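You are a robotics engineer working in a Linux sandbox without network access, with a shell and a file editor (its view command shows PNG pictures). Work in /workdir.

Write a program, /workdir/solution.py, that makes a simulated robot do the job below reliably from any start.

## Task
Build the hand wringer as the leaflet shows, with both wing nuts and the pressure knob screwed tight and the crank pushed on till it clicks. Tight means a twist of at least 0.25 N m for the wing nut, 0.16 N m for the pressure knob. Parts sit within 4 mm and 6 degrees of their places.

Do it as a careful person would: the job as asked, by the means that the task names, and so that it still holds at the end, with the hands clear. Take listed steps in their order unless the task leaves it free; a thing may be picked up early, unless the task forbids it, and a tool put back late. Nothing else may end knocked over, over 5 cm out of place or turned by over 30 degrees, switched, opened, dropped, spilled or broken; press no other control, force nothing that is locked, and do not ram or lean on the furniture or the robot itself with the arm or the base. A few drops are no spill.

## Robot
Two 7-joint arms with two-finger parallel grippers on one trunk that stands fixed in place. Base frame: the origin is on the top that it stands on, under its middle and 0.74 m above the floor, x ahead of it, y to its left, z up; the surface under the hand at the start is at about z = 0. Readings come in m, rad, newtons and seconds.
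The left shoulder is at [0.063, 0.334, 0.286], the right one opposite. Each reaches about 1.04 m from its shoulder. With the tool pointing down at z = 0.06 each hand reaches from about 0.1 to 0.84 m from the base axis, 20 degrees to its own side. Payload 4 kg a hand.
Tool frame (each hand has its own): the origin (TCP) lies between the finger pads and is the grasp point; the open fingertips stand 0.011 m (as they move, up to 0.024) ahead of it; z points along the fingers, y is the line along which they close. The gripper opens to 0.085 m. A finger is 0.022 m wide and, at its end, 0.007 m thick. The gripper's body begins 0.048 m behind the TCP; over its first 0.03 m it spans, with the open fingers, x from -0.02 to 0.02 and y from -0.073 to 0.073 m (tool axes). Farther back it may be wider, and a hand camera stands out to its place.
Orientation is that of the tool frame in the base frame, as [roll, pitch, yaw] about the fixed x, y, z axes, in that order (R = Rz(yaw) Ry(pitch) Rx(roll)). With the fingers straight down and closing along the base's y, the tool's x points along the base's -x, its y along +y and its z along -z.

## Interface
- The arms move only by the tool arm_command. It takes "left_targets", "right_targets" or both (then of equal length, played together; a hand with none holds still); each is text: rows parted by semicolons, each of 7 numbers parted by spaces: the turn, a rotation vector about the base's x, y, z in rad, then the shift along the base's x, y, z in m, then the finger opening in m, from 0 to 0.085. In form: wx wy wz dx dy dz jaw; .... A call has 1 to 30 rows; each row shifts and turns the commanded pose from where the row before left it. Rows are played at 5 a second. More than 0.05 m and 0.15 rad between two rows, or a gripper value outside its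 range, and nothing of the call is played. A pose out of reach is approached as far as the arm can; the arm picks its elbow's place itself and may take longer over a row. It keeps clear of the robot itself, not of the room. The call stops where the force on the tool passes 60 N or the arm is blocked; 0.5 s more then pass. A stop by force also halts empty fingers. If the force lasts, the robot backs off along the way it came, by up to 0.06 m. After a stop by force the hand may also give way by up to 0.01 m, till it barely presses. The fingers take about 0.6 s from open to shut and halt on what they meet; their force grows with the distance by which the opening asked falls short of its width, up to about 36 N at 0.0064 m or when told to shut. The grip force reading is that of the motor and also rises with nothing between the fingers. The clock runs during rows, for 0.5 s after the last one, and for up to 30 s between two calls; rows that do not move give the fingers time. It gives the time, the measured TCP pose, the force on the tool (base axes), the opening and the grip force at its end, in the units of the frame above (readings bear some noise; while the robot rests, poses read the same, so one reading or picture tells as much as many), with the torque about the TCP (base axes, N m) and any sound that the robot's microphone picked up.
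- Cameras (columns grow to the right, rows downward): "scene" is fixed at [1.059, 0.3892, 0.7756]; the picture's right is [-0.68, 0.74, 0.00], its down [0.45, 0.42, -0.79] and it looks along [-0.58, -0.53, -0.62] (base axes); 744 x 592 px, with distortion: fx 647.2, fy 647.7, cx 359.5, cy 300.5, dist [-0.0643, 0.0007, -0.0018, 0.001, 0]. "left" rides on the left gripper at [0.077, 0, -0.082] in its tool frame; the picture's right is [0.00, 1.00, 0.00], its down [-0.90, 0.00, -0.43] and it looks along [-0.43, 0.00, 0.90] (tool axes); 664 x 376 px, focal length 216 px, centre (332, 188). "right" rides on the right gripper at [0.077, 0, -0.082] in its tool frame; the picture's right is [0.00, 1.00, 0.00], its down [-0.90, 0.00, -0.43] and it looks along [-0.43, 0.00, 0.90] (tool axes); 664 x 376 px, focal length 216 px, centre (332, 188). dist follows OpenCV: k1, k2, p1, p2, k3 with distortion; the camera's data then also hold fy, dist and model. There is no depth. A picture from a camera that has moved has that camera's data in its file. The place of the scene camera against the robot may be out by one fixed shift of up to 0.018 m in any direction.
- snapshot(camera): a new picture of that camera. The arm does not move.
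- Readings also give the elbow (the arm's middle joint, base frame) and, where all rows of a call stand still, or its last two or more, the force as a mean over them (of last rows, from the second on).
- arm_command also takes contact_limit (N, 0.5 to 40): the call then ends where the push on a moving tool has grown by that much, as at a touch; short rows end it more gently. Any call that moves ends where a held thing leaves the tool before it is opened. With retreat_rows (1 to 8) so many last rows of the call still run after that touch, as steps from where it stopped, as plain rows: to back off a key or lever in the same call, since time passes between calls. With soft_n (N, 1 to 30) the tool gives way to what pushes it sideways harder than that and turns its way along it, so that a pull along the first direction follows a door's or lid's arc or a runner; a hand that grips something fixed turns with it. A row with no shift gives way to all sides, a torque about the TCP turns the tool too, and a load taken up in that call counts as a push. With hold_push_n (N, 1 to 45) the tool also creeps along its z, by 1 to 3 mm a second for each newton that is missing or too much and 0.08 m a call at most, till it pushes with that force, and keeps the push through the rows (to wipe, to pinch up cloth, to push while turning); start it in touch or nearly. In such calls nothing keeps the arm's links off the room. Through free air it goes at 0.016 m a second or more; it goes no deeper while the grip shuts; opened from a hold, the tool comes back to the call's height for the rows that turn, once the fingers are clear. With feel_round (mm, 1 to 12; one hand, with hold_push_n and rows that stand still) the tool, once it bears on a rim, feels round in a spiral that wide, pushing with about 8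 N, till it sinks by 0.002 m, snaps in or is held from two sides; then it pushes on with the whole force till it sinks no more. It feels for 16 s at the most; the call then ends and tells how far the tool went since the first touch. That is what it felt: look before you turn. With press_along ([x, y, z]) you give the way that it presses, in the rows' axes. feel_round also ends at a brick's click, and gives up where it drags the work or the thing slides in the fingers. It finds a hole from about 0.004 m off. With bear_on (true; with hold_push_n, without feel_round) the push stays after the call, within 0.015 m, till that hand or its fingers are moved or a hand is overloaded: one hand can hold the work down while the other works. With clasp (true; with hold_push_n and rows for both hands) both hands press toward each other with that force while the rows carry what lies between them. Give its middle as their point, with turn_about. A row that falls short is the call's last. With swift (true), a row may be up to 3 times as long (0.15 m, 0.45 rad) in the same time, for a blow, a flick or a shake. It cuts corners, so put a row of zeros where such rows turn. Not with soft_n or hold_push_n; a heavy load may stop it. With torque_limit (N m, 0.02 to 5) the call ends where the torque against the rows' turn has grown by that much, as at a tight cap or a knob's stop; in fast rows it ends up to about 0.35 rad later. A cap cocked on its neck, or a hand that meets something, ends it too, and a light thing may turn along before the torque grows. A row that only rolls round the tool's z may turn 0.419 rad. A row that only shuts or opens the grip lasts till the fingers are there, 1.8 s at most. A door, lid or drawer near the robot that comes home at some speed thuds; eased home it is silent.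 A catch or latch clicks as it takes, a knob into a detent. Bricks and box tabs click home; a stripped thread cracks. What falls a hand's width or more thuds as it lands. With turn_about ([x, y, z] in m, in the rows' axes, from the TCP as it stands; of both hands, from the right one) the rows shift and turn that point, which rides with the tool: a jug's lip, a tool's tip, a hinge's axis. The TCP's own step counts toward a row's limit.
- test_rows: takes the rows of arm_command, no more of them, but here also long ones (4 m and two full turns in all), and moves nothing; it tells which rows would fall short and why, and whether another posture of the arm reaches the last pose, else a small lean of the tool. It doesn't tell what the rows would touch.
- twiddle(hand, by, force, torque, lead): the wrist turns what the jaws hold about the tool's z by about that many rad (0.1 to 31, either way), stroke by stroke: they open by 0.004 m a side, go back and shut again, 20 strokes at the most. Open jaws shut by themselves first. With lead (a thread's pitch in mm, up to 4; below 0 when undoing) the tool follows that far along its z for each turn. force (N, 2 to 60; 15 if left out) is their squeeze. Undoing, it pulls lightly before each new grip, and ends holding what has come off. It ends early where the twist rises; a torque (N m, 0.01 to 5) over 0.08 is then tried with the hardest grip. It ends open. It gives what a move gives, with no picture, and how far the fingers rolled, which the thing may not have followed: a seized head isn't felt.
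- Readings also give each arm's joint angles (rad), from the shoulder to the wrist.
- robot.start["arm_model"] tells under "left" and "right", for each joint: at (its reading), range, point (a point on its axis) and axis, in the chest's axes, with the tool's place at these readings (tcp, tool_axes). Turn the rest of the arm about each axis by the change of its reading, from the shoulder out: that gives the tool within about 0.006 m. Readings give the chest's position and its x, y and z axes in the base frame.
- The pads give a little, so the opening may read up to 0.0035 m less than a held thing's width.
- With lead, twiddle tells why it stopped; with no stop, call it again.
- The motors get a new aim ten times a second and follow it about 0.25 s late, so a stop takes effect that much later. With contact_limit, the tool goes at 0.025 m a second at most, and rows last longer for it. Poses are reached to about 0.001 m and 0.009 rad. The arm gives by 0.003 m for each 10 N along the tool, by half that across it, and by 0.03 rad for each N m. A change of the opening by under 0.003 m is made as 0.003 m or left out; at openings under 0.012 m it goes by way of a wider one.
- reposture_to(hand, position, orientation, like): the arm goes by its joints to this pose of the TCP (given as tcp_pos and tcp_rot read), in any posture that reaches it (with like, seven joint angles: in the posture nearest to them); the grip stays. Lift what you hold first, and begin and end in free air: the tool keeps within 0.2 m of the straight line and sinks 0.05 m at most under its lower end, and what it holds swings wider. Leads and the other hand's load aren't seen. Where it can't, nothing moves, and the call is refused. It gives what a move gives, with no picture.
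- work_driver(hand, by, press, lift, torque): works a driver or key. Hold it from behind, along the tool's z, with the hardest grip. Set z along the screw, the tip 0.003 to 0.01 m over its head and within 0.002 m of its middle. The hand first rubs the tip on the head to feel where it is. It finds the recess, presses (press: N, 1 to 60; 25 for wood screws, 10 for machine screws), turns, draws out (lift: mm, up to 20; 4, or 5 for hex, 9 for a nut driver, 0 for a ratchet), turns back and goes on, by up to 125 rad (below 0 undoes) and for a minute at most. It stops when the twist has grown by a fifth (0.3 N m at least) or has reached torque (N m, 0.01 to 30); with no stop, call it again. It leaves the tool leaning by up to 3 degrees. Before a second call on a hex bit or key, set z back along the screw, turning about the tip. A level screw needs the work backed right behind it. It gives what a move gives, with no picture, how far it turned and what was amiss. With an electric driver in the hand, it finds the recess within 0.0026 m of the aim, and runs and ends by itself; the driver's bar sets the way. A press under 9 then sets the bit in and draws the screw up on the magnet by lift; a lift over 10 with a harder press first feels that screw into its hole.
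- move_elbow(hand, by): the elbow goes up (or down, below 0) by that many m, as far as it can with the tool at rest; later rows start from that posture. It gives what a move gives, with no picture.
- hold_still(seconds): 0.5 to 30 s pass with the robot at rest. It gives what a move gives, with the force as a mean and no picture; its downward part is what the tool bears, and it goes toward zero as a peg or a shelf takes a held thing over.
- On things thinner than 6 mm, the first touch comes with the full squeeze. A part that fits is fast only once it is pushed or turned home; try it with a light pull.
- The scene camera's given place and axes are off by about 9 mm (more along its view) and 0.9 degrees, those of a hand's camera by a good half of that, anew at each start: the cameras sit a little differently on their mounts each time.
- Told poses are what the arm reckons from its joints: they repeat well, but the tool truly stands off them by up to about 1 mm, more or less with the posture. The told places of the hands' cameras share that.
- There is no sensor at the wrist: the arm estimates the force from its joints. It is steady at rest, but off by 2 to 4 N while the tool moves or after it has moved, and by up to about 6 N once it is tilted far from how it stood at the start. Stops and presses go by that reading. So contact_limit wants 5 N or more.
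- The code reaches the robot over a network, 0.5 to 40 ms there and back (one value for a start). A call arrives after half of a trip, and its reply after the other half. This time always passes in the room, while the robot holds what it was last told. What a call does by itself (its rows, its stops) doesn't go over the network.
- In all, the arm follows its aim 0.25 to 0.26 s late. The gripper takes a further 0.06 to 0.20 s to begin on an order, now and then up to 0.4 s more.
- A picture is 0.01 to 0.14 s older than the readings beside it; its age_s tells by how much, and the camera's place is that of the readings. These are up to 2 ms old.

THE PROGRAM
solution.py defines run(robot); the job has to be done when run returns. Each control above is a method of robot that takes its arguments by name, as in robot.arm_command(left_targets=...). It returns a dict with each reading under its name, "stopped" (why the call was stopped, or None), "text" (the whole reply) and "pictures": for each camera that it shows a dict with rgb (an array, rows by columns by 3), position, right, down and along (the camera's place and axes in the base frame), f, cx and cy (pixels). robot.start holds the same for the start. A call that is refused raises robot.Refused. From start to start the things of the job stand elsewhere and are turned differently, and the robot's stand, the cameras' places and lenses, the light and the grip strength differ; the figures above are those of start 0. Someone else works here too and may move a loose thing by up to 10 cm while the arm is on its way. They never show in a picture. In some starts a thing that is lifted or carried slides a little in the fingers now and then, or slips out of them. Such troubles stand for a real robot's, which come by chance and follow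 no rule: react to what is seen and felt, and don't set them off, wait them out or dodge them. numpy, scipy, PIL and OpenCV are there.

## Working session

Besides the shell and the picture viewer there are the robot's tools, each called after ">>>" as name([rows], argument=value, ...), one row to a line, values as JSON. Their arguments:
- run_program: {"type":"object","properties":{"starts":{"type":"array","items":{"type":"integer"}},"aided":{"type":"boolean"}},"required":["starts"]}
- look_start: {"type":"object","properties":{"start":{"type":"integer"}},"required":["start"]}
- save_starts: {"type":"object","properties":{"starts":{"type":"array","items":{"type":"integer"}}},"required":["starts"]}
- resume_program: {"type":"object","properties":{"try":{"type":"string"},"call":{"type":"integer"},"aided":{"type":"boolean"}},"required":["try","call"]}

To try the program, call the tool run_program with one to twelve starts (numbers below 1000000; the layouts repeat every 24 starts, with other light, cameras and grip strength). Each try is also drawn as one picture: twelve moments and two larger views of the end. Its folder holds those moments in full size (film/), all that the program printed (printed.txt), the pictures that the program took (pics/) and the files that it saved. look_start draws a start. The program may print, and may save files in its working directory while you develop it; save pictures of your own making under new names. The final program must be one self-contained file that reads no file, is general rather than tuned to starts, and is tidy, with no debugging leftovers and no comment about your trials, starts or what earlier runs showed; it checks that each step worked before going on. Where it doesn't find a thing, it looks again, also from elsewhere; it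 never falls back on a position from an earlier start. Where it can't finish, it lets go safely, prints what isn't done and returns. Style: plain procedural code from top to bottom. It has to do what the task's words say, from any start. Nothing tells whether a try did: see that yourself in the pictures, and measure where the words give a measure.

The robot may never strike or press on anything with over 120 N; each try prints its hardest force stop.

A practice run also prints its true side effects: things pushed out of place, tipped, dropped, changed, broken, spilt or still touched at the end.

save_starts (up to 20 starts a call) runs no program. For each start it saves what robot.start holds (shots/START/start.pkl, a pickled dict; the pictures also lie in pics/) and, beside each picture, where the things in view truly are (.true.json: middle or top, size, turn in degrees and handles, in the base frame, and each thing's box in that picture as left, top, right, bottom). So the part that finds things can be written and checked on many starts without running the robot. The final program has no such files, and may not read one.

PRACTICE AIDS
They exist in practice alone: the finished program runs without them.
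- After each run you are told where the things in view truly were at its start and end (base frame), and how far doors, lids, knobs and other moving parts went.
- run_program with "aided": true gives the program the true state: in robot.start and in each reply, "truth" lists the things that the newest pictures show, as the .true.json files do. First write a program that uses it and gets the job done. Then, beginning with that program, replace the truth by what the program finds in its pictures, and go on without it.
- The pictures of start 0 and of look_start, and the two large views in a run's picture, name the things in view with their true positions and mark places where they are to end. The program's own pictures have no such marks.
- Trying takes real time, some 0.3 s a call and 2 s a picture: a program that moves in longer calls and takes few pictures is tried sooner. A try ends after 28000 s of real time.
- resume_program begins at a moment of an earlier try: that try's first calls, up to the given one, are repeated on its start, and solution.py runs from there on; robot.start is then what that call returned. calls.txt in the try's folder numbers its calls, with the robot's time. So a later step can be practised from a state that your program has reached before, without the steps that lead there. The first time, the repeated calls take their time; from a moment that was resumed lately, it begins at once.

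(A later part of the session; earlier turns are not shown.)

```bash
cd /workdir; sed -n 300,580p src/f_hands.py; cat src/y_run.py src/z_dev.py
```

```text
        arm["aim"] = tool(hand)
        goal = pose(T[:3, 3], (turn_onto(arm["aim"][:3, 2], T[:3, 2]) @ arm["aim"])[:3, :3])
        if glide(hand, goal, 0.004) and distance(tool(hand), goal) < 0.002:
            break
    return -0.0045 < set_jaw(hand, 0) - width < 0.005


def screw_in(stance):
    """Sets the held nut or knob on its thread and turns it, half a turn at a time, until it is tight."""
    hand, grip = stance["hand"], stance["grip"]
    arm = STATE[hand]
    thing = arm["held"]["thing"]
    lead_in, tight = THREADS[thing["kind"]]
    joints = np.r_[stance["joints"][:6], -1.9 * arm["signs"][6]]
    spun = turn(Z, np.degrees((stance["joints"] - joints)[6] * arm["signs"][6]))
    end = lower_in({**stance, "at": stance["at"] @ spun, "joints": joints}, 0.0, lead_in)
    home, arm["held"] = end @ inv(arm["held"]["at"]) @ grip["at"], None
    height, zeros = (tool(hand) - end)[2, 3], [0.0]
    park(other_hand(hand))
    for _ in range(30):
        thing["fast"] = wind(hand, np.mean(zeros), tight)
        if thing["fast"]:
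            break
        set_jaw(hand, 0.048)
        roll(hand, -np.pi)
        zeros.append(twist(hand))
        height = max(height - 0.0006, 0.002)
        if not any(grip_anew(hand, shift(z=height - lower) @ home, grip["width"]) for lower in (0, 0.002)):
            break
    thing["at"] = pose(stance["at"][:3, 3], (tool(hand) @ turn(Z, -28) @ inv(grip["at"]))[:3, :3])
    set_jaw(hand, 0.048)
    let_go(hand)


def push_on(stance):
    """Pushes the held crank onto its shaft until it clicks."""
    hand, way = stance["hand"], stance["place"]["way"]
    arm = STATE[hand]
    thing = arm["held"]["thing"]
    STATE["clicked"] = False
    end = lower_in(stance, -0.002, 0.008)
    for _ in range(25):
        if STATE["clicked"] or np.linalg.norm(reading(hand, "wrist_force")) > 54:
            break
        glide(hand, pose(-0.0012 * way) @ arm["aim"])
        log("NOTE push", (tool(hand) - end)[:3, 3] / MM, reading(hand, "wrist_force"))  # DEV
    for _ in range(5):
        push = reading(hand, "wrist_force") @ way
        if push > 6:
            glide(hand, pose(0.00012 * push * way) @ arm["aim"])
    arm["aim"] = tool(hand)
    if not STATE["clicked"]:
        glide(hand, pose(stance["place"]["rise"] * way) @ end, 0.005)
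        raise RuntimeError("the crank didn't click")
    let_go(hand)
    thing.update(at=stance["at"], fast=True)


def crank_way(hand, crank, raised_by, play):
    """The poses through which fingers that have this much play round the crank's handle turn it back by so many degrees."""
    axes, sign = pose(axes=all_of("frame")[0]["at"][:3, :3]), np.sign(raised_by)

    for share, lean, yaw in itertools.product((0.5, 0.35), (15, 0, 30, 45, -15), (-90, 90)):
        grasp = turn(X, -lean) @ turn(Z, yaw) @ DOWN @ shift(z=-0.015)
        way = [pose(apply(crank["at"] @ turn(Y, -done), (0, 0.052, -0.055))) @ axes @ turn(Y, share * (raised_by - done))
               @ shift(x=lead * sign) @ grasp
               for done, lead in zip(raised_by * np.array([0, 1, 2, 3, 4, 5, 6, 6]) / 6, [0] + [play] * 6 + [0])]
        way = [way[0] @ shift(z=-0.06), *way, way[-1] @ shift(z=-0.06)]
        joints = [posture(hand, T) for T in way]
        if all(q is not None and link_room(hand, q) > 0 and np.abs(q - joints[0]).max() < 1.5
               and is_clear(hand_model(0.033), T, 0.004, loose_things([crank])) for q, T in zip(joints, way)):
            yield way


def hang_down(crank):
    """Turns the fitted crank by its handle until it is seen to hang straight down."""
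    frame, hand = all_of("frame")[0], min(HANDS, key=lambda hand: distance(tool(hand), crank["at"]))
    for attempt in range(6):
        pictures = sight(hand, crank, crank["at"], place_at(crank["at"], on=[frame]))[1]
        T, share = measure(crank, crank["at"], pictures, crank["at"], [0.001] * 3 + [0.01, 0.04, 0.01],
                           [(0, 0, 0, 0, swung, 0) for swung in np.arange(-2, 2, 0.03)])
        keep_fit(pictures, crank, T); log("NOTE share", share)  # DEV
        if share > 0.35:
            crank["at"] = T
        raised_by = np.degrees(rotvec(inv(frame["at"]) @ crank["at"])[1])
        log("NOTE crank raised by %.1f" % raised_by)  # DEV
        if abs(raised_by) < 3 + 0.5 * attempt:
            return
        for hand, way in ((hand, way) for hand in HANDS for way in crank_way(hand, crank, raised_by, 0.007 + 0.001 * attempt)):
            park(other_hand(hand))
            set_jaw(hand, 0.033)
            if travel(hand, way[0], posture(hand, way[0])):
                break
        else:
            break
        if all(glide(hand, T, 0.01, contact_limit=25) for T in way[1:-1]):
            crank["at"] = crank["at"] @ turn(Y, -raised_by)
        glide(hand, STATE[hand]["aim"] @ shift(z=-0.06), 0.015)
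    raise RuntimeError("the crank is on, but doesn't hang straight down")


def seated(hand, thing, place):
    """Looks whether a part that was let go sits at its place."""
    wanted = thing["at"]
    pictures = sight(hand, thing, wanted, place)[1]
    strays = [(*up * place["way"], *lean * axis) for up in np.arange(0, place["rise"], 0.0012)
              for axis in wanted[:3, :2].T for lean in np.arange(-4, 5) * 0.002 / SHAPES[thing["kind"]]["radius"]]
    T, share = measure(thing, wanted, pictures, pose(middle_of(thing)), [0.001] * 3 + [0.012] * 3, strays)
    keep_fit(pictures, thing, T)  # DEV
    log("  seated", thing["kind"], (inv(wanted) @ T)[:3, 3] / MM, "%.1f" % angle(T, wanted), "%.2f" % share)  # DEV
    if share < 0.3:
        return thing.get("fast") or not search(thing, 1)
    rise = max(place["rise"] - (T - wanted)[:3, 3] @ place["way"], 0.02)
    thing.update(at=T, place=place_at(T, rise, place["way"]))
    return share < 0.5 or (distance(T, wanted) < 0.004 and angle(T, wanted) < 7)


def look_round(hand, middle, far):
    """Takes pictures of a place from four sides."""
    front = heading_of(all_of("frame")[0]["at"][:3, 0])
    return [picture for heading in front + np.arange(0, 360, 90) for picture in look_from(
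        hand, [view_pose(middle, far + more, heading + aside, slant)
               for slant in (45, 30) for more in (0, 0.07) for aside in (0, 25, -25)])]


def search(thing, rounds=3):
    """Seeks a part, ever farther from where it was; tells whether it was found."""
    kind, last, middle, pictures = thing["kind"], thing["at"], middle_of(thing) * (1, 1, 0), []
    first, second = sorted(HANDS, key=lambda hand: np.linalg.norm(STATE[hand]["shoulder"] - middle) + 0.2 * (hand == "left"))
    for hand, aside, far, reach in ((first, 0.07, 0.27, 0.17), (first, 0.17, 0.36, 0.35), (second, 0.2, 0.4, 0.6))[:rounds]:
        park(other_hand(hand))
        set_jaw(hand, 0.085)
        for heading in range(0, 360, 180 if aside < 0.1 else 90):
            pictures += look_down(hand, middle + apply(turn(Z, heading), aside * X), far, (heading, heading + 90, heading - 90))
        if not refind(thing, pictures, reach, 0.95):
            pictures += look_round(hand, middle + 0.04 * Z, far) if aside != 0.17 else []
            if not locate(thing, pictures, reach):
                continue
            closer = look_round(hand, middle_of(thing), 0.16 + 0.5 * SHAPES[kind]["radius"])
            closer += best_views(pictures, kind, thing["at"], loose_things([thing]), 2)
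            if not locate(thing, closer, 0.04):
                thing.update(at=pose(middle + 0.1 * Z), lost=True)
                continue
            keep_fit(closer, thing, thing["at"])  # DEV
            pictures += closer[:-2]
        thing["confirmed"] = misfit(kind, thing["at"], last) < 0.008
        look_after(thing, pictures)
        return True
    return False


def needs_rack(thing):
    """Whether a part has to be put on the rack before it can be gripped as its seat demands."""
    if thing["kind"] != "washer":
        return thing["kind"] == "pressure knob" and thing["at"][2, 2] < 0.9
    on_ridge = any(distance(thing["at"], T) < 0.008 for T in ridges())
    return not on_ridge and not stances("washer", {**place_of(thing), "use": ""}, loose_things([thing]))


def ridges():
    return [all_of("rack")[0]["at"] @ shift(0, y, 0.0157) for y in (-0.008, -0.0623)]


def rack_place(thing):
    """Looks where the rack is now; gives the socket in which the knob stands upright, or a free ridge for a washer."""
    rack = all_of("rack")[0]
    hand = min(HANDS, key=lambda hand: np.linalg.norm(STATE[hand]["shoulder"] - middle_of(rack)) + 0.2 * (hand == "left"))
    park(other_hand(hand))
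    headings = heading_of(rack["at"][:3, 0]) + np.array([0, 180, 30, -150])
    refind(rack, look_down(hand, middle_of(rack), 0.2, headings) + look_down(hand, middle_of(rack), 0.24, headings + 90), 0.05, 0.88)
    if thing["kind"] == "washer":
        other = next(washer for washer in all_of("washer") if washer is not thing)
        return place_at(max(ridges(), key=lambda T: min(distance(T, other["at"]), 0.04)), 0.03, on=[rack])
    return place_at(rack["at"] @ shift(0, 0.0581, 0.0105), 0.032, short=0.002, on=[rack])


def lies_at(thing, place):
    """Whether a part that only has to be laid in its place lies there."""
    aside = abs(apply(inv(place["at"]), thing["at"][:3, 3])[1]) * (thing["kind"] == "upper roller")
    return (place["use"] == "" and thing["kind"] != "crank" and aside < 0.0017
            and misfit(thing["kind"], thing["at"], place["at"]) < 0.004)


def put_aside(hand):
    """Lays what the hand holds on a free piece of the top, the way it lay before, or else under the upright hand."""
    held = STATE[hand]["held"]
    if held:
        thing = held["thing"]
        lying = (held["taken"] if held["taken"][2, 2] < -0.45 else DOWN) @ inv(held["at"])
        for T in free_places(thing, [lying]):
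            end = shift(z=max(0, -lowest(hand_model(held["width"]), T @ held["at"]))) @ T @ held["at"]
            if posture(hand, end) is not None and way_clear(hand, [end], 0.005, -0.001) and travel(hand, shift(z=0.06) @ end, give=0.015):
                lay_down(hand)
                thing["lost"] = True
                return
        raise RuntimeError(f"no place was found to lay the {thing['kind']} down")


def drag(thing, hand, start, joints, offset):
    """Presses the shut fingers on a part and draws it along by the offset."""
    arm = STATE[hand]
    park(other_hand(hand))
    set_jaw(hand, 0)
    go(hand, start @ shift(z=-0.06), joints)
    if glide(hand, start @ shift(z=-0.005), 0.01, contact_limit=14):
        glide(hand, shift(z=-0.008) @ start, 0.003, contact_limit=8)
        glide(hand, shift(z=-0.0015) @ arm["aim"])
        glide(hand, pose(offset) @ arm["aim"], 0.005, contact_limit=25)
        glide(hand, shift(z=0.03) @ arm["aim"], 0.015)
    glide(hand, arm["aim"] @ shift(z=-0.04))
    thing.update(at=pose(offset / 2) @ thing["at"], lost=True)


def make_room(thing, goal):
    """Moves away a loose part that keeps the fingers from a part or from its goal, or draws the part out of its corner."""
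    kind = thing["kind"]
    for place in [goal] * bool(goal) + [place_of(thing)]:
        near = loose_parts(thing, place["at"], 0.3)
        count = next((count for count in range(len(near) + 1)
                      if stances(kind, place, loose_things([thing, *near[:count]]))), 0)
        if count:
            thing["waiting"] = True
            bring(near[count - 1], None)
            thing["waiting"] = False
            return
    way = plan_drag(thing)
    log("DRAG", kind, way and (way[0], way[1][:3, 2], way[3]))  # DEV
    if way:
        drag(thing, *way)
    elif thing.get("baffling"):
        raise RuntimeError(f"no grip was found that moves the {kind}")
    else:
        thing.update(baffling=True, lost=True)


def carry(thing, stages, goal):
    """Makes one move of a part; tells whether that has brought it to its goal."""
    log("PLAN", thing["kind"], [(s["hand"], round(float(s["cost"]), 1), float(s["short"])) for s in stages], stages[0]["grip"]["use"], stages[0]["grip"]["at"][:3, 2], stages[0]["grip"]["at"][:3, 3] / MM, "" if stages[-1]["place"] is goal else stages[-1]["at"][:3, 3])  # DEV
    if not pick_up(thing, stages[0]):
        return False
    if len(stages) == 4:
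        hand_over(*stages[1:3])
    last = stages[-1]
    if last["place"] is not goal:
        line_up(last)
        lay_down(last["hand"])
        return goal is None
    (screw_in if goal["use"] == "screw" else push_on if thing["kind"] == "crank" else set_down)(last)
    return seated(last["hand"], thing, goal) or thing.get("fast")


def bring(thing, goal):
    """Moves a part to its goal, or out of the way if it has none, trying again where something goes amiss."""
    thing["bound for"] = [goal["at"]] if goal else []
    for _ in range(14):
        if thing.get("lost") and not search(thing):
            raise RuntimeError(f"the {thing['kind']} wasn't found again")
        if goal and lies_at(thing, goal):
            return
        if STATE["reading"]["clock"] - STATE["began"] > 1200: raise RuntimeError("too slow")  # DEV
        target = rack_place(thing) if goal and needs_rack(thing) else goal
        stages = plan_move(thing, target)
        if STATE.pop("force drag", 0): stages = None  # DEV
        if not stages:
            make_room(thing, target)
            continue
        try:
            if carry(thing, stages, target) and target is goal:
                return
        except RuntimeError as trouble:
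            print(f"Trying again: {trouble}.")
            log("TROUBLE", trouble)  # DEV
            for stance in stages:
                shun(stance)
            for hand in HANDS:
                put_aside(hand)
    raise RuntimeError(f"the {thing['kind']} couldn't be brought to its place")


def fit(kind, side):
    """Does one step of the leaflet."""
    thing = next(thing for thing in all_of(kind) if not thing.get("fitted"))
    bring(thing, goal_of(kind, side))
    thing["fitted"] = True
    if not thing.get("fast", True):
        raise RuntimeError(f"the {kind} didn't become tight")
    if kind == "crank":
        hang_down(thing)


def run(robot):
    STATE.clear()
    STATE.update(robot=robot, reading=robot.start, things=[{"kind": "mast", "at": np.eye(4)}], mishaps=[], floor=0.265)
    for hand in HANDS:
        if RESUME: break  # DEV
        set_up_arm(hand)
    undone = list(STEPS)
    try:
        if not resume(robot): map_the_top()  # DEV
        # FINAL map_the_top()
        for step in STEPS:
            if dev_step(step, undone): continue  # DEV
            fit(*step)
            undone.remove(step)
    except (RuntimeError, robot.Refused) as trouble:
        print(f"Stopped: {trouble}. Not done: {', '.join(kind for kind, _ in undone)}.")
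    for hand in HANDS:
        try:
            put_aside(hand)
            park(hand)
        except (RuntimeError, robot.Refused) as trouble:
            print(f"The {hand} hand isn't clear: {trouble}.")
    if not undone:
        print("The wringer is built.")
    checkpoint(16)  # DEV


import pickle, time, os  # DEV
np.set_printoptions(precision=3, suppress=True, linewidth=220)  # DEV
LOG = []  # DEV
RESUME = None  # DEV
def log(*a):  # DEV
    if not LOG: LOG.append(open("log.txt", "w"))  # DEV
    LOG[0].write(" ".join(str(x) for x in a) + "\n"); LOG[0].flush()  # DEV
def keep_picture(hand, shot, picture):  # DEV
    n = STATE["count"] = STATE.get("count", -1) + 1  # DEV
    picture["number"] = n  # DEV
    state = {"things": [dict(t) for t in STATE["things"]], "mount": STATE[hand]["mount"], "arms": {h: STATE[h] for h in HANDS}}  # DEV
    reading = {k: v for k, v in STATE["reading"].items() if k not in ("pictures", "text", "truth", "arm_model")}  # DEV
    shot = dict(shot); shot["rgb"] = cv2.imencode(".png", shot["rgb"])[1]  # DEV
    pickle.dump({"hand": hand, "shot": shot, "reading": reading, "state": state, "truth": STATE.get("truth")}, open("P%03d.pkl" % n, "wb"))  # DEV
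    log("picture", n, hand, "cam-aim", (picture["tool"][:3, 3] - STATE[hand]["aim"][:3, 3]) / MM, "cam-tcp", (picture["tool"][:3, 3] - tool(hand)[:3, 3]) / MM)  # DEV
def keep_fit(pictures, thing, T):  # DEV
    shape, ims = SHAPES[thing["kind"]], []  # DEV
    for p in pictures:  # DEV
        C = camera(p); im = (255 * (p["rgb"][:, :, ::-1] / 255.) ** 0.75).astype(np.uint8)  # DEV
        U = pixels(p, apply(inv(C) @ T, shape["points"])); lo = np.maximum(U.min(0) - 25, 0).astype(int); hi = np.minimum(U.max(0) + 25, (664, 376)).astype(int)  # DEV
        if np.any(hi - lo < 5): continue  # DEV
        s = int(np.clip(450 / (hi - lo).max(), 1, 5)); im = cv2.resize(im[lo[1]:hi[1], lo[0]:hi[0]], None, fx=s, fy=s, interpolation=cv2.INTER_CUBIC)  # DEV
        for a in pixels(p, apply(inv(C) @ T, shape["at"][visible_edges(p, shape, T, C, p["hands"] + models(near_things(thing, T)))])):  # DEV
            cv2.circle(im, tuple((((a - lo + .5) * s - .5) * 16).astype(int)), 10, (255, 0, 255), -1, cv2.LINE_AA, 4)  # DEV
        ims.append(im)  # DEV
    if ims: cv2.imwrite("F%03d.png" % STATE["count"], np.hstack([np.pad(i, ((0, max(len(j) for j in ims) - len(i)), (0, 4), (0, 0))) for i in ims]))  # DEV
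    for t in STATE.get("truth") or []:  # DEV
        if t["name"].endswith(thing["kind"]) and np.linalg.norm(t["centre"] - apply(T, shape["middle"])) < 0.03:  # DEV
            log("  TRUTH", STATE["count"], "est-true", (apply(T, shape["middle"]) - t["centre"]) / MM, "yaw %.1f" % heading_of(T[:3, 0]), t.get("yaw"), "tilt", t.get("tilt"), "true in frame", apply(inv(all_of("frame")[0]["at"]), t["centre"]) / MM)  # DEV
def checkpoint(step):  # DEV
    STATE["step"] = step; log("CHECKPOINT", step, "calls", STATE.get("calls"), "clock", STATE["reading"]["clock"], "cpu %.0f" % time.process_time())  # DEV
    pickle.dump({k: v for k, v in STATE.items() if k not in ("robot", "reading")}, open("S%02d.pkl" % step, "wb"))  # DEV
def resume(robot):  # DEV
    if RESUME: STATE.update(pickle.loads(RESUME[min(RESUME, key=lambda clock: abs(clock - robot.start["clock"]))]))  # DEV
    return bool(RESUME)  # DEV
def dev_step(step, undone):  # DEV
    number = STEPS.index(step)  # DEV
    if STATE.get("last", 99) >= number >= max(STATE.get("step", 0), FIRST):  # DEV
        checkpoint(number); dev_plan_drop(number); STATE["began"] = STATE["reading"]["clock"]  # DEV
        try: fit(*step)  # DEV
        except RuntimeError as trouble:  # DEV
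            log("FATAL", trouble)  # DEV
            if number in (1, 2, 3, 4, 8) or number < 9 and not DROPS: raise  # DEV
            print("FATAL", trouble); [put_aside(h) for h in HANDS]; return True  # DEV
    undone.remove(step)  # DEV
    return True  # DEV
FIRST = 0  # DEV
DROPS = False  # DEV
def dev_plan_drop(number):  # DEV
    if not DROPS: return  # DEV
    seed = STATE.setdefault("seed", int(STATE["robot"].start["pictures"]["scene"]["rgb"].sum()) if "scene" in STATE["robot"].start["pictures"] else 0)  # DEV
    rng = np.random.default_rng([seed, number])  # DEV
    STATE["drop"] = [rng.uniform(0.0, 4), None, rng] if rng.random() < (0.75 if number in (9, 10) else 0.42) else None  # DEV
def dev_drop(hand):  # DEV
    d = STATE.get("drop")  # DEV
    if not d: return  # DEV
    d[1] = d[1] or STATE["reading"]["clock"]  # DEV
    if STATE["reading"]["clock"] - d[1] > d[0]:  # DEV
        STATE["drop"] = None; held = STATE[hand]["held"]; rng = d[2]; tilt = 0  # DEV
        if rng.random() < 0.6:  # DEV
            for _ in range(12):  # DEV
                A = STATE[hand]["aim"]; t = rng.uniform(15, 55); G = about(A[:3, 3], turn(apply(turn(Z, rng.uniform(0, 360)), X), t)) @ A  # DEV
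                q = posture(hand, G, reading(hand, "joint angles"), 100)  # DEV
                if q is not None and np.abs(q - reading(hand, "joint angles")).max() < 1.3 and room_now(hand, q) > 0 and way_clear(hand, line(A, G), 0.008, 0.008):  # DEV
                    glide(hand, G); tilt = t; break  # DEV
        log("DROP", held["thing"]["kind"], "%.1f" % (STATE["reading"]["clock"] - d[1]), "tilt %.0f" % tilt, middle_of(held["thing"]), "in frame", apply(inv(all_of("frame")[0]["at"]), middle_of(held["thing"])))  # DEV
        for w in (min(0.085, held["width"] + 0.006), STATE[hand]["jaw"]): order("arm_command", **{hand + "_targets": "; ".join(["0 0 0 0 0 0 %.4f" % w] * 4)})  # DEV
```

```bash
cd /workdir; cat dev.py psim.sh sim.py seg.sh t46.py drops.py; ls runs | tail -16
```

```text
import glob,os,sys
for f in sorted(glob.glob('/workdir/src/*.py')): exec(compile(open(f).read(),f,'exec'))
from mont import mont
VERB=[False]
def log(*a):
    if VERB[0]:print(*a)
def boot(i=0):
    STATE.clear();STATE['reading']=pickle.load(open(f'shots/{i%24}/start.pkl','rb'));STATE['things']=[]
    for h in HANDS:set_up_arm(h)
def oldpic(f,hand='right'):
    c=pickle.load(open(f,'rb'));p=read_picture(hand,c);p['hands']=p['hands'][HANDS.index(hand):][:1];return p
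def loadpic(run,n,state=False):
    d=pickle.load(open(glob.glob(f'runs/{run}*/P%03d.pkl'%n)[0],'rb'));d['shot']['rgb']=cv2.imdecode(d['shot']['rgb'],1)
    STATE['reading']={**STATE['reading'],**d['reading']}
    if state:STATE['things']=d['state']['things'];STATE[d['hand']]['mount']=d['state']['mount']
    STATE[d['hand']]['datum']=d['state']['arms'][d['hand']].get('datum',np.zeros(3)) if 'arms' in d['state'] else np.zeros(3)
    p=read_picture(d['hand'],d['shot']);p['number']=n;return p
def draw(p,items,s=2,roi=None,C=None,gain=1.3,pad=12):
    C=camera(p) if C is None else C
    im=(255*(p['rgb'][:,:,::-1]/255.)**(1/gain)).astype(np.uint8)
    im=cv2.resize(im,None,fx=s,fy=s,interpolation=cv2.INTER_CUBIC);U=[]
    items=[(SHAPES[k] if isinstance(k,str) else k,T) for k,T in items]
    for shape,T in items:
        i=visible_edges(p,shape,T,C,[])
        if not len(i):continue
        d=shape['tangent'][i]*shape['length'][i][:,None]*0.25
        A,B=(pixels(p,apply(inv(C)@T,shape['at'][i]+k*d)) for k in(-1,1));U.append(A)
        for a,b in zip(A,B):cv2.line(im,tuple((((a+.5)*s-.5)*16).astype(int)),tuple((((b+.5)*s-.5)*16).astype(int)),(255,0,255),1,cv2.LINE_AA,4)
    if roi=='auto' and U:
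        U=np.vstack(U);lo=np.maximum(U.min(0)-pad,0).astype(int);hi=(U.max(0)+pad).astype(int);roi=(*lo,*(hi-lo))
    if roi and roi!='auto': im=im[roi[1]*s:(roi[1]+roi[3])*s,roi[0]*s:(roi[0]+roi[2])*s]
    return np.ascontiguousarray(im)
def yaw_of(T):return np.degrees(np.arctan2(T[1,0],T[0,0]))
def load_survey(run):
    boot(0);P=[loadpic(run,k) for k in range(18)]
    for h,k in(('right',9),('left',17)):
        d=pickle.load(open(glob.glob(f'runs/{run}*/P%03d.pkl'%k)[0],'rb'));STATE[h]['mount']=d['state']['mount']
    STATE['things']=d['state']['things'][:1];return P
def ray(p,u,v):
    C=camera(p);return C[:3,3],C[:3,:3]@np.linalg.solve(p['lens'],[u,v,1])
def onz(p,u,v,z=0):
    o,d=ray(p,u,v);return o+d*(z-o[2])/d[2]
def at_picture(run,ns):
    """state as at the last of the pictures ns"""
    boot(int(run.split('start')[1]))
    d=pickle.load(open(glob.glob(f'runs/{run}*/P%03d.pkl'%ns[-1])[0],'rb'))
    S=pickle.load(open(sorted(glob.glob(f'runs/{run}*/S*.pkl'))[0],'rb'))
    STATE.update({k:v for k,v in S.items() if k in('top','floor')});[STATE[h].update(d['state']['arms'][h]) for h in HANDS];STATE['things']=d['state']['things']
    for h in HANDS:
        if STATE[h]['held']:
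            t=STATE[h]['held']['thing'];STATE[h]['held']['thing']=min(all_of(t['kind']),key=lambda o:distance(o['at'],t['at']))
    return [loadpic(run,n) for n in ns]
def at_step(run,n):
    last=sorted(glob.glob(f'runs/{run}*/P*.pkl'))
    S=pickle.load(open(glob.glob(f'runs/{run}*/S%02d.pkl'%n)[0],'rb'))
    at_picture(run,[S['count']]);[STATE[h].update(S.pop(h)) for h in HANDS];STATE.update(S);STATE.setdefault('mishaps',[])
    add_columns()
    for t in STATE['things']:t.setdefault('usual',t.get('score'))
    for h in HANDS:STATE[h]['parked']=arm_spine(h,posture(h,parking(h)))
COL={'brown':(40,70,120),'green':(60,130,50),'steel':(170,170,170),'black':(30,30,30),'red':(40,40,200),'cream':(190,225,235),'blue':(160,110,70),'slate':(90,70,60),'brass':(40,160,200),'wood':(110,170,215),'paper':(235,235,235),'hand':(200,0,200)}
def topview(extra=(),k=650,things=None):
    im=np.full((int(1.0*k),int(1.6*k),3),255,np.uint8)
    def uv(P):P=np.atleast_2d(P);return np.c_[(P[:,1]+1.0)*k,(P[:,0]+0.15)*k]
    for h in HANDS:cv2.circle(im,uv(STATE[h]['shoulder'])[0].astype(int),int(.047*k),(0,0,0),1)
    items=[(SHAPES[t['kind']],t['at']) for t in (things or STATE['things'])]+list(extra)
    ps=[(apply(T,c),col) for s,T in items for c,col in zip(s['corners'],s['colours'])]
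    for P,col in sorted(ps,key=lambda p:p[0][:,2].max()):
        H=cv2.convexHull((uv(P)*16).astype(np.int32))
        if col!='hand':cv2.fillConvexPoly(im,H,COL[col],cv2.LINE_AA,4)
        cv2.polylines(im,[H],True,(0,0,0) if col!='hand' else COL[col],1,cv2.LINE_AA,4)
    return im
def add_columns():
    if not all_of('column'):STATE['things']+=[{'kind':'column','at':pose(STATE[h]['shoulder']*(1,1,0))} for h in HANDS]
    if not all_of('mast'):STATE['things']+=[{'kind':'mast','at':np.eye(4)}]
#!/bin/bash
# psim.sh names... -> runs the kinematic sim two at a time
export OMP_NUM_THREADS=1 OPENBLAS_NUM_THREADS=1
printf '%s\n' "$@" | xargs -P2 -I{} sh -c 'timeout 900 python3 sim.py {} 2>&1 | tail -12 | cut -c1-240'
"""Kinematic stand-in for planning tests: python3 sim.py RUN[:seed] ... (seed>0: parts are shuffled / moved)"""
exec(open('dev.py').read())
import traceback,inspect
src=inspect.getsource if False else None
_t=open('src/b_motion.py').read();_t=_t[_t.index('def postures'):_t.index('def posture(')]
import re
_t=_t.replace('def postures','def loose_postures').replace('np.arange(-80, 81, 10)','np.arange(-120, 121, 2)')
_t=re.sub(r'good = .*','good = slack.min(1) > 0',_t);_t=re.sub(r'if not 0\.\d+ < far < upper \+ fore - 0.012','if not 0.243 < far < upper + fore - 0.001',_t);exec(_t)
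EV=[]
def log(*a):
    s=' '.join(str(x) for x in a)
    if VERB[0] and (VERB[0]>1 or s.startswith(('PLAN','plan','TROUBLE','SIM','route','NOTE','refused'))):sys.stdout.write(s[:220]+'\n')
    if s.startswith(('TROUBLE','SIM','refused')):EV.append(s)
    if s.startswith('PLAN'):EV.append('P')
class Fake:
    class Refused(Exception):pass
    def __init__(s):
        s.q={h:reading(h,'joint angles') for h in HANDS};s.T={h:STATE[h]['aim'] for h in HANDS};s.w={h:.085 for h in HANDS};s.t=0;s.grip={h:None for h in HANDS};s.F=np.zeros(3)
    def reply(s,stopped=None,text=''):
        r=dict(STATE['reading'],stopped=stopped,text=text,clock=s.t)
        for h in HANDS:
            r.update({h+'_tcp_pos':s.T[h][:3,3]-STATE[h]['bias'],h+'_tcp_rot':Rotation.from_matrix(s.T[h][:3,:3]).as_euler('xyz'),h+'_joint angles':s.q[h],h+'_grip_width':s.w[h],h+'_wrist_force':np.zeros(3),h+'_ft_torque':np.zeros(3)})
        return r
    def ik(s,h,T,near):
        q,_=loose_postures(h,T)
        return q[(((q-near)**2)*(1,1,2,1,1,1,.5)).sum(1).argmin()] if len(q) else None
    def meets(s,h,q):
        o=other_hand(h);a=arm_spine(h,q);b=np.vstack([arm_spine(o,s.q[o]),np.linspace(STATE[o]['shoulder']*(1,1,0),STATE[o]['shoulder'],8)])
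        return np.linalg.norm(a[:,None]-b,axis=2).min()<0.13
    def hit(s,h,T,what):
        sh=hand_model(s.w[h]);H=STATE[h]['held']
        for t in loose_things([s.target] if s.target else []):
            if not is_clear(sh,T,-0.002,[t]):log('SIM hand hits',t['kind'],what,[f.name for f in traceback.extract_stack()][-7:-3]);return
            if H and what=='swing' and not is_clear(SHAPES[H['thing']['kind']],T@inv(H['at']),0.001,[t]):log('SIM load hits',t['kind']);return
    target=None
    def reposture_to(s,hand,position,orientation,like):
        T=pose(np.array(position)+STATE[hand]['bias'],Rotation.from_euler('xyz',orientation).as_matrix());q=s.ik(hand,T,np.array(like))
        if q is None or s.meets(hand,q):raise s.Refused('no way')
        s.t+=np.abs(q-s.q[hand]).max()/.33+.6;s.q[hand],s.T[hand]=q,T;s.hit(hand,T,'swing');return s.reply()
    def arm_command(s,**k):
        h='left' if 'left_targets' in k else 'right';rows=np.array([r.split() for r in k[h+'_targets'].split(';')],float);s.t+=.5+.2*len(rows)*(2 if 'contact_limit' in k else 1)
        assert len(rows)<=30 and np.linalg.norm(rows[:,3:6],axis=1).max()<=.05 and np.linalg.norm(rows[:,:3],axis=1).max()<=(.15 if rows[0,3:6].any() and 'torque_limit' not in k and np.linalg.norm(rows[0,3:6])>1e-3 else .419),rows[0]
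        T0=s.T[h]
        for r in rows:
            T=pose(r[3:6])@about(s.T[h][:3,3],nudge([0,0,0,*r[:3]]))@s.T[h];q=s.ik(h,T,s.q[h])
            if q is None or np.abs(q-s.q[h]).max()>1.2 or s.meets(h,q):
                log('SIM short',h,'none' if q is None else 'meets' if s.meets(h,q) else 'jump',[f.name for f in traceback.extract_stack()][-7:-3]);break
            s.q[h],s.T[h]=q,T
        s.w[h]=max(rows[-1,6],s.grip[h] or 0)
        if s.grip[h] and rows[-1,6]>s.grip[h]:s.grip[h]=None
        if distance(T0,s.T[h])>.003:s.hit(h,s.T[h],'glide')
        return s.reply(text='heard: snap')
def take_picture(hand):return {'hand':hand,'tool':STATE[hand]['aim'],'hands':[]}
def register(p,*a):return p
def fit_held(*a):pass
def keep_fit(*a):pass
def checkpoint(n):pass
def measure(thing,T,*a):return T,.9
def refind(thing,*a):thing.update(lost=False,place=None);return True
def locate(thing,*a):return refind(thing)
def wind(hand,zero,tight):
    roll(hand,np.pi/2-wrist_turn(hand),0,.125);R.n=getattr(R,'n',0)+1;R.grip[hand]=STATE['lastgrip'];return R.n%3==0
_close_on=close_on
def close_on(hand,thing,T,grip):
    R.grip[hand]=STATE['lastgrip']=grip['width'];R.target=thing;return _close_on(hand,thing,T,grip)
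_set_jaw=set_jaw
def set_jaw(hand,o):
    if o==0 and not R.grip[hand]:R.grip[hand]=STATE['lastgrip']
    return _set_jaw(hand,o)
def displace(thing,rng,far=.1,spin=8,gap=.003):
    hull=ConvexHull(np.vstack([apply(t['at'],SHAPES[t['kind']]['points'])[:,:2] for t in STATE['things']]+[STATE[h]['shoulder'][None,:2] for h in HANDS])).equations
    sh=SHAPES[thing['kind']]
    for _ in range(200):
        a=rng.random()*7;T=pose(rng.uniform(.3,1)*far*np.array([np.cos(a),np.sin(a),0]))@about(middle_of(thing),turn(Z,rng.uniform(-spin,spin)))@thing['at'];T=shift(z=-lowest(sh,T))@T
        P=apply(T,sh['at'])[:,:2]
        if is_clear(sh,T,gap,loose_things([thing])) and (P@hull[:,:2].T+hull[:,2]).max()<.02 and min(np.linalg.norm(P-c,axis=1).min() for c in [STATE[h]['shoulder'][:2] for h in HANDS]+[(0.05,0)])>.07:
            thing['at']=T;return
def still_there(thing,pictures):
    R.target=thing
    if thing['kind'] not in('washer','lower roller','upper roller') and not thing.get('place') and not thing.get('pushed') and RNG.random()<PUSH:
        thing['pushed']=True;displace(thing,RNG)
    return True
def look(name):
    cv2.imwrite(name,topview([(s,STATE[h]['aim']@o) for h in HANDS for s,o in hand_and_load(h)]))
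def simulate(name):
    global R,RNG,PUSH
    run_,seed=(name.split(':')+['0'])[:2];seed=int(seed);RNG=np.random.default_rng([seed,int(run_.split('start')[1])]);PUSH=.35*(seed>0)
    f='v/%s.state'%run_
    if os.path.exists(f):
        boot(int(run_.split('start')[1]));STATE['things']=pickle.load(open(f,'rb'))[0]
    else:at_step(run_,0)
    STATE.pop('step',None);STATE['floor']=.05;STATE['mishaps']=[];grips_of.cache_clear();add_columns();outline_top()
    for h in HANDS:STATE[h].update(held=None,aim=tool(h),jaw=.085)
    if seed>=100:
        for t in STATE['things']:
            if t['kind'] in SEATS and t['kind'] not in('washer','lower roller','upper roller'):
                if SHAPES[t['kind']]['radius']<.06:
                    rs=RESTS[t['kind']];t['at']=resting(t['kind'],rs[RNG.integers(len(rs))][0],middle_of(t)*(1,1,0),0)
                displace(t,RNG,.05,180 if SHAPES[t['kind']]['radius']<.06 else 20,.012)
    R=STATE['robot']=Fake();STATE['reading']=R.reply();EV.clear();t0=time.process_time();out=[]
    for kind,side in STEPS:
        STATE['began']=R.t;EV.clear();t1=time.process_time();R.target=None
        try:fit(kind,side)
        except RuntimeError as e:
            out.append('FATAL %s: %s'%(kind,e));look('v/sim_%s.png'%name.replace(':','_'));pickle.dump({k:v for k,v in STATE.items() if k!='robot'},open('v/sim_%s.pkl'%name.replace(':','_'),'wb'))
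        ev=list(dict.fromkeys(e for e in EV if e!='P'));n=EV.count('P')
        if ev or n>3+(kind=='pressure knob') or time.process_time()-t1>40:out.append('%s x%d %.0fs %s'%(kind,n,time.process_time()-t1,' | '.join(ev)[:260]))
        if any(o.startswith('FATAL') for o in out):break
    else:
        for h in HANDS:
            try:park(h)
            except RuntimeError as e:out.append('FATAL park %s'%e)
    sys.stdout.write('%s sim %.0f cpu %.0f %s\n'%(name,R.t,time.process_time()-t0,''.join('\n    '+o for o in out)));sys.stdout.flush()
def print(*a):
    if VERB[0]:sys.stdout.write(' '.join(map(str,a))+'\n')
if __name__=='__main__':
    VERB[0]=int(os.environ.get('V',0))
    for name in sys.argv[1:]:simulate(name)
#!/bin/bash
# seg.sh run step [pattern]
awk -v s="$2" '/^CHECKPOINT/{p=($2==s)} p' runs/$1*/log.txt | grep -E "${3:-^PLAN|^DROP|^TROUBLE|^FATAL|^located|^refound|TRUTH|gripped|still|seated|^  left}" | cut -c1-${W:-170}
from dev import *
ims=[]
for a in sys.argv[1:]:
    run,n,kind=a.split(':');kind=kind.replace('_',' ')
    p=at_picture(run,[int(n)])[0]
    d=pickle.load(open(glob.glob(f'runs/{run}*/P%03d.pkl'%int(n))[0],'rb'))
    t=[t for t in all_of(kind) if not t.get('fitted')][0]
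    print(a,middle_of(t),'frame',apply(inv(all_of('frame')[0]['at']),middle_of(t)))
    u=pixels(p,apply(inv(camera(p)),middle_of(t))).clip((110,80),(554,296)).astype(int)
    ims.append(draw(p,[(kind,t['at'])],s=2,roi=(u[0]-110,u[1]-80,220,160),gain=1.1))
while len(ims)%3:ims.append(ims[0]*0)
cv2.imwrite('v/a.png',np.vstack([np.hstack(ims[i:i+3]) for i in range(0,len(ims),3)]))
import glob,sys,re
for d in sorted(glob.glob('runs/%s*'%sys.argv[1])):
    L=open(d+'/log.txt').read().split('\n');cps=[i for i,l in enumerate(L) if l.startswith('CHECKPOINT')]+[len(L)]
    for a,b in zip(cps,cps[1:]):
        seg=L[a:b]
        if not any(l.startswith(('DROP','FATAL','TROUBLE')) for l in seg):continue
        fatal=[l for l in seg if l.startswith('FATAL')]
        if len(sys.argv)>2 and not fatal and sum(l.startswith('PLAN') for l in seg)<4:continue
        ev=''
        for l in seg:
            if l.startswith('PLAN'):ev+='P'
            elif l.startswith('DROP'):ev+='D'+l[l.index('in frame')+8:].replace(' ','').replace('0.',' .')+' '
            elif l.startswith('TROUBLE'):ev+='!' if 'slipped' in l else '?'
            elif l.startswith('located'):ev+='L(%s)'%l.split()[-3]
        pics=[l.split()[1] for l in seg if l.startswith('picture')]
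        print(d[-2:],L[a].split()[1],ev[:150],'F' if fatal else 'ok','pics',pics[0] if pics else '',pics[-1] if pics else '')
032_start124
033_start124
034_start124
035_start124
036_start136
036_start137
036_start138
036_start139
036_start140
036_start141
036_start142
036_start143
036_start144
036_start145
036_start146
036_start147
```

```bash
cd /workdir; sed -n 1,308p src/a_head.py
```

```text
"""Builds the hand wringer in the order of its leaflet.

Every part has a model made of convex pieces. The hand cameras are calibrated on the wringer's frame, parts are
found by matching their models to the pictures, and grips are chosen by checking reach and room with the same models.
Lengths are in metres, but in the tables of shapes, which are in millimetres. Poses are 4 x 4 matrices.
The wringer's own axes: x to the front (feed board), y along the rollers to the crank, z up.
"""
import functools
import itertools

import cv2
import numpy as np
from scipy.optimize import least_squares
from scipy.spatial import ConvexHull
from scipy.spatial.distance import cdist
from scipy.spatial.transform import Rotation

MM = 0.001
X, Y, Z = np.eye(3)
HANDS = ("right", "left")
STATE = {}


# ---------------------------------------------------------------- poses

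def unit(v):
    return np.asarray(v, float) / np.linalg.norm(v, axis=-1, keepdims=True)


def pose(place=(0, 0, 0), axes=np.eye(3)):
    T = np.eye(4)
    T[:3, :3], T[:3, 3] = axes, place
    return T


def shift(x=0.0, y=0.0, z=0.0):
    return pose((x, y, z))


def nudge(v):
    """The pose made of a shift v[:3] and a rotation vector v[3:]."""
    return pose(v[:3], cv2.Rodrigues(np.array(v[3:], float))[0])


def turn(axis, degrees):
    return nudge([0, 0, 0, *np.radians(degrees) * unit(axis)])


def turn_onto(a, b):
    """The shortest turn that brings direction a onto direction b."""
    return pose(axes=Rotation.align_vectors([b], [a])[0].as_matrix())


def about(point, motion):
    """A motion carried out about a point instead of the origin."""
    return pose(point) @ motion @ pose(-np.asarray(point))


def inv(T):
    return pose(-T[:3, :3].T @ T[:3, 3], T[:3, :3].T)


def apply(T, points):
    return np.asarray(points) @ T[:3, :3].T + T[:3, 3]


def rotvec(T):
    return Rotation.from_matrix(T[:3, :3]).as_rotvec()


def distance(A, B):
    return np.linalg.norm(A[:3, 3] - B[:3, 3])


def angle(A, B):
    return np.degrees(np.arccos(np.clip((np.sum(A[:3, :3] * B[:3, :3]) - 1) / 2, -1, 1)))


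def between(u, v):
    return np.degrees(np.arccos(np.clip(np.dot(u, v), -1, 1)))


def blend(A, B, share):
    return nudge(share * np.r_[B[:3, 3] - A[:3, 3], 0, 0, 0]) @ about(
        A[:3, 3], nudge(share * np.r_[0, 0, 0, rotvec(B @ inv(A))])) @ A


DOWN = turn(Y, 180)


# ---------------------------------------------------------------- shapes

def box(x0, x1, y0, y1, z0, z1):
    return np.array(list(itertools.product((x0, x1), (y0, y1), (z0, z1))), float)


def prism(outline, y0, y1):
    """An outline in x and z, drawn out along y."""
    return np.array([(x, y, z) for x, z in outline for y in (y0, y1)], float)


def lathe(profile, x=0.0, y=0.0, sides=20):
    """A profile of (radius, z), turned about an upright axis through x, y."""
    a = np.arange(sides) * 2 * np.pi / sides
    return np.array([(x + r * c, y + r * s, z) for r, z in profile for c, s in zip(np.cos(a), np.sin(a))])


def along_y(points):
    return points[:, [0, 2, 1]]


def make_shape(pieces, holes=(), spacing=2.0):
    """Faces and edge samples of (colour, points) pieces; holes are the (middle, normal, radius) of rims on them."""
    planes, corners, rows = [], [], []
    for number, (_, points) in enumerate(pieces):
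        hull = ConvexHull(points)
        planes.append(hull.equations[np.unique(hull.equations.round(4), axis=0, return_index=True)[1]])
        corners.append(points[hull.vertices] * MM)
        for face, neighbours in enumerate(hull.neighbors):
            for k, other in enumerate(neighbours):
                n1, n2 = hull.equations[face, :3], hull.equations[other, :3]
                if other > face and n1 @ n2 < 0.99995:
                    a, b = points[np.delete(hull.simplices[face], k)]
                    length = np.linalg.norm(b - a)
                    count = max(1, round(length / spacing))
                    rows += [(*a + (b - a) * (i + 0.5) / count, *(b - a) / length, *n1, *n2, length / count, number)
                             for i in range(count)]
    rows = np.array(rows)
    seam = np.zeros(len(rows), bool)
    for a, b in ((rows[:, 6:9], rows[:, 9:12]), (rows[:, 9:12], rows[:, 6:9])):
        onward = rows[:, :3] + 0.1 * unit(b - a * np.sum(a * b, 1, keepdims=True)) - 0.02 * a
        for number, faces in enumerate(planes):
            seam |= ((onward @ faces[:, :3].T + faces[:, 3]).max(1) < 0) & (rows[:, 13] != number)
    rows = list(rows[~seam])
    for middle, normal, radius in holes:
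        u = unit(np.cross(normal, (0.6, 0.8, 0.1)))
        v = np.cross(normal, u)
        for c, s in ((np.cos(a), np.sin(a)) for a in np.arange(16) * np.pi / 8):
            rows.append((*middle + radius * (c * u + s * v), *c * v - s * u, *normal, *normal, radius * np.pi / 8, -1))
    rows = np.array(rows)
    every = np.vstack(corners)
    return {"at": rows[:, :3] * MM, "tangent": rows[:, 3:6], "n1": rows[:, 6:9], "n2": rows[:, 9:12],
            "length": rows[:, 12] * MM, "sharp": (np.sum(rows[:, 6:9] * rows[:, 9:12], 1) < 0.85) | (rows[:, 13] < 0),
            "piece": rows[:, 13].astype(int), "planes": [faces * (1, 1, 1, MM) for faces in planes],
            "corners": corners, "colours": [colour for colour, _ in pieces], "points": every,
            "bounds": np.array([(c.min(0), c.max(0)) for c in corners]),
            "box": box(*np.c_[every.min(0), every.max(0)].ravel()), "middle": (every.min(0) + every.max(0)) / 2,
            "radius": np.linalg.norm(np.ptp(every, axis=0)) / 2,
            "holes": [(np.array(middle) * MM, normal, radius * MM) for middle, normal, radius in holes]}


def frame_shape():
    pillar = np.vstack([box(6.8, 29, 103.1, 121.1, 55.6, 159.5), box(8.8, 27, 105.1, 119.1, 159.5, 164.7)])
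    post = [("green", prism([(-44.5, 15), (44.5, 15), (29, 55.6), (-29, 55.6)], 103.1, 121.1)),
            ("green", pillar), ("green", pillar * (-1, 1, 1)),
            ("green", prism([(29, 51.5), (75.7, 73.8), (75.7, 80.7), (29, 80.7)], 103.1, 121.1)),
            ("steel", lathe([(4, 80.7), (4, 92.4), (2.5, 95.8)], 56, 112, 12))]
    pieces = [("brown", box(-59.5, 84.5, -137.2, 137.2, 0, 15.1))]
    for side in (1, -1):
        pieces += [(colour, points * (1, side, 1)) for colour, points in post]
        pieces += [("steel", lathe([(4, 164.7), (4, 191.5), (3, 193.7)], -19 * side, 112 * side, 12)),
                   ("brown", box(30.3 * side, 34.6 * side, -70.2, 70.2, 15.1, 19.3))]
    return make_shape(pieces, spacing=3)


def bearing_shape(colour, notch_up):
    cheek = prism([(6.3, 0), (18.5, 0), (18.5, 26), (8.8, 26), (6.3, 21.7)], 9.9, 14.8)
    pieces = [box(-6.3, 6.3, -14.8, 14.8, 0, 14.5)] + [cheek * (x, y, 1) for x in (1, -1) for y in (1, -1)]
    return make_shape([(colour, p if notch_up else p * (1, 1, -1) + (0, 0, 26)) for p in pieces], spacing=1.5)


def roller_shape(colour, with_crank_end):
    pieces = [(colour, lathe([(18, -93), (20, -91), (20, 91), (18, 93)], sides=28))]
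    for side, end in ((-1, 130), (1, 163 if with_crank_end else 130)):
        pieces += [("steel", lathe([(radius, start * side), (radius, stop * side)]))
                   for radius, start, stop in ((11, 92, 95.5), (6, 95, end))]
    if with_crank_end:
        pieces.append(("steel", lathe([(10, 142), (10, 148)])))
    return make_shape([(c, along_y(p)) for c, p in pieces], spacing=4)


def spring_shape():
    bow = [(y, 15.6 * (1 - (y / 101) ** 2)) for y in np.linspace(-101, 101, 10)]
    pieces = [np.array([(x, y, z + up) for x in (-12, 12) for y, z in bow[i:i + 2] for up in (0, 3.8)])
              for i in range(9)]
    pieces += [box(-5.7, 5.7, 101 * side, 124 * side, 0, 3.8) for side in (1, -1)]
    return make_shape([("slate", p) for p in pieces], spacing=3)


def pan_shape():
    walls = [wall * (side, side, 1) for wall in (box(25.8, 28.8, -97.8, 97.8, 0, 21.7), box(-26.8, 26.8, 96.8, 99.8, 0, 21.7))
             for side in (1, -1)]
    return make_shape([("steel", p) for p in [box(-27, 27, -98, 98, 0, 1.5), *walls]], spacing=3)


WING = prism([(7.5, 1.5), (9.5, 1.5), (19, 14.3), (18, 21.2), (12, 21.2), (7.1, 11.3)], -2, 2)
SHAPES = {
    "frame": frame_shape(),
    "leaflet": make_shape([("paper", prism([(0, 0), (-150, 260), (-150, 0)], -217.5, 217.5))], spacing=8),
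    "roller rest": make_shape([("wood", box(-71.5, 71.5, -74, 74, 0, 6))] + [
        ("wood", box(x - 4.5, x + 4.5, y - 8, y + 8, 6, 16.5)) for x in (-63, -16.2, 16.2, 63) for y in (-59.6, 59.6)], spacing=3),
    "column": make_shape([("paper", lathe([(45, 0), (45, 330)], sides=12))], spacing=10),
    "mast": make_shape([("steel", lathe([(42, 0), (70, 100)])), ("slate", box(-18, 18, -18, 18, 100, 800))], (), 10),
    "drip pan": pan_shape(),
    "lower bearing": bearing_shape("black", True),
    "upper bearing": bearing_shape("red", False),
    "lower roller": roller_shape("cream", True),
    "upper roller": roller_shape("blue", False),
    "leaf spring": spring_shape(),
    "top bar": make_shape([("green", box(-28, 28, -128, 128, 0, 12)), ("brass", lathe([(13, 12), (13, 20)]))],
                          [((-19 * side, 112 * side, z), up, 5) for side in (1, -1) for z, up in ((12, Z), (0, -Z))]
                          + [((0, 0, 20), Z, 4.8)], 3),
    "washer": make_shape([("steel", lathe([(11.1, 0), (11.1, 2.5)]))], [((0, 0, 2.5), Z, 4.5)], 1.5),
    "wing nut": make_shape([("brass", lathe([(9, 0), (9, 11.3)])), ("brass", WING), ("brass", WING * (-1, 1, 1))],
                           [((0, 0, 11.3), Z, 4.2), ((0, 0, 0), -Z, 4.2)], 1.5),
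    "pressure knob": make_shape([("steel", lathe([(3, 0), (4, 2), (4, 25.3)], sides=12)),
                                 ("black", lathe([(8, 25.3), (8, 35)])),
                                 ("black", lathe([(17, 35), (17, 48), (14, 50)]))], spacing=1.5),
    "feed board": make_shape([("wood", box(-22, 22, -128, 128, 0, 10.7))],
                             [((0, 112, 10.7), Z, 5), ((0, -112, 10.7), Z, 5)], 3),
    "crank": make_shape([("green", along_y(lathe([(12.5, 0), (12.5, 19), (10.5, 21)]))),
                         ("green", box(-6.3, 6.3, 0.6, 6.8, -61.5, -10)),
                         ("wood", along_y(lathe([(6, 6.8), (9.5, 31), (9.2, 62), (5.5, 68)], 0, -55)))],
                        [((0, 0, 0), -Y, 7.5)], 1.5),
    "rack": make_shape([("wood", box(-29, 29, -89.3, 89.3, 0, 6.3)), ("wood", lathe([(11, 6.3), (11, 34.4)], 0, 58.1)),
                        ("wood", box(-21.4, 21.4, -65.9, -58.7, 6.3, 15.7)),
                        ("wood", box(-21.4, 21.4, -11.6, -4.4, 6.3, 15.7))], [((0, 58.1, 34.4), Z, 4.9)]),
}
# The ways each kind can lie: which of its own directions points down, and the turn after which it looks the same.
BEARING_RESTS = [(-Z, 180), (Z, 180), (X, 360), (Y, 360)]
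RESTS = {
    "frame": [(-Z, 360)], "leaflet": [(-Z, 180)], "rack": [(-Z, 360)], "drip pan": [(-Z, 180)], "feed board": [(-Z, 180)],
    "lower bearing": BEARING_RESTS, "upper bearing": BEARING_RESTS, "washer": [(-Z, 1)],
    "lower roller": [(-Z, 360)], "upper roller": [(-Z, 180)], "top bar": [(-Z, 180)],
    "leaf spring": [(-Z, 180), (X, 360)], "roller rest": [(-Z, 180)],
    "wing nut": [(-Z, 180), (Z, 180), *((unit(down), 360) for down in ((0.38, 1, 0), (-0.38, 1, 0), (0, 1, 0.7)))],
    "pressure knob": [(X, 360), (Z, 1), (unit((1, 0, -0.39)), 360)],
    "crank": [(X, 360), (-X, 360), (-Y, 360)],
}
# The height at which a kind's outline is sought when it lies on the top.
LEVELS = {"frame": 0.015, "leaflet": 0.0, "rack": 0.006, "drip pan": 0.018, "feed board": 0.01, "lower bearing": 0.015,
          "upper bearing": 0.015, "washer": 0.018, "lower roller": 0.026, "upper roller": 0.026, "top bar": 0.011,
          "leaf spring": 0.012, "wing nut": 0.01, "pressure knob": 0.02, "crank": 0.013, "roller rest": 0.008}
# The heights at which the rack and the roller rest hold their parts.
FLOORS = {"washer": 0.0157, "lower roller": 0.006, "upper roller": 0.006}


def fingertip(opening):
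    """How far the fingertips stand ahead of the TCP: they swing forward as they close."""
    return np.sqrt(0.0575 ** 2 - (opening / 2 - 0.0055) ** 2) - 0.033


@functools.cache
def hand_shape(opening_mm, count):
    """So many pieces of the hand, in its tool frame: first the fingers, then the palm, the camera and the wrist."""
    half, tip = opening_mm / 2, fingertip(opening_mm * MM) / MM
    pad = box(-11, 11, half, half + 7, tip - 37.5, tip)
    back = box(-11, 11, half + 3, half + 13, tip - 39, tip - 6)
    elbow = -68 - 0.25 * opening_mm
    outer = np.vstack([box(-13.5, 13.5, half + 1, half + 22, tip - 45, tip - 38),
                       box(-13.5, 13.5, half + 20, half + 32, tip - 56, tip - 46),
                       box(-13.5, 13.5, 52, 64 + opening_mm / 12, elbow - 10, elbow + 3)])
    inner = np.vstack([box(-19.5, 19.5, half + 1, half + 13, tip - 52, tip - 41), box(-19.5, 19.5, 6, 20, -92, -82)])
    pieces = [p * (1, side, 1) for p in (pad, back, outer, inner) for side in (1, -1)]
    pieces += [np.vstack([box(-15, 15, -20, 20, -50, -47), box(-19, 19, -42, 42, -90, -70)]),
               lathe([(34, -88), (38, -100), (38, -160)], sides=10), box(-56, -30, -20, 20, -128, -75),
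               prism([(62, -86), (84, -76), (98, -105), (40, -130), (36, -115)], -22, 22),
               lathe([(47, -160), (47, -330)], sides=10), box(40, 88, -46, 46, -208, -158)]
    return make_shape([("hand", p) for p in pieces[:count]], spacing=5)


def hand_model(opening, whole=True):
    return hand_shape(round(min(max(float(opening), 0), 0.085) / MM), 14 if whole else 9)


def depth_in(shape, points, reach):
    """The least distance of the points from the shape (below zero inside it), or reach if they are all farther."""
    points = np.ascontiguousarray(points.T)
    low, high = shape["bounds"].transpose(1, 0, 2)[..., None] + np.array([-1, 1]).reshape(2, 1, 1, 1) * max(reach, 0)
    points = points[:, np.all((points > low.min(0)) & (points < high.max(0)), 0)]
    near = np.all((points > low) & (points < high), 1)
    for piece in np.flatnonzero(near.any(1)):
        faces = shape["planes"][piece]
        reach = min(reach, (faces[:, :3] @ points[:, near[piece]] + faces[:, 3:]).max(0).min())
    return reach


def clearance(a, A, b, B, reach=0.02):
    """The room between two shapes at the poses A and B, up to reach."""
    if np.linalg.norm(apply(A, a["middle"]) - apply(B, b["middle"])) > a["radius"] + b["radius"] + reach:
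        return reach
    a_in_b = inv(B) @ A
    return depth_in(a, apply(inv(a_in_b), b["at"]), depth_in(b, apply(a_in_b, a["at"]), reach))


def hidden(shape, points, eye):
    """Which of the points the shape hides from the eye, all in the shape's frame."""
    out = np.zeros(len(points), bool)
    for faces in shape["planes"]:
        start = points @ faces[:, :3].T + faces[:, 3] + 0.05 * MM
        rate = faces[:, :3] @ eye + faces[:, 3] + 0.05 * MM - start
        crossing = -start / np.where(np.abs(rate) < 1e-12, 1e-12, rate)
        out |= np.where(rate < 0, crossing, 0).max(1).clip(0) < np.where(rate >= 0, crossing, 1).min(1).clip(None, 1)
    return out


def lowest(shape, T):
    return apply(T, shape["points"])[:, 2].min()
```

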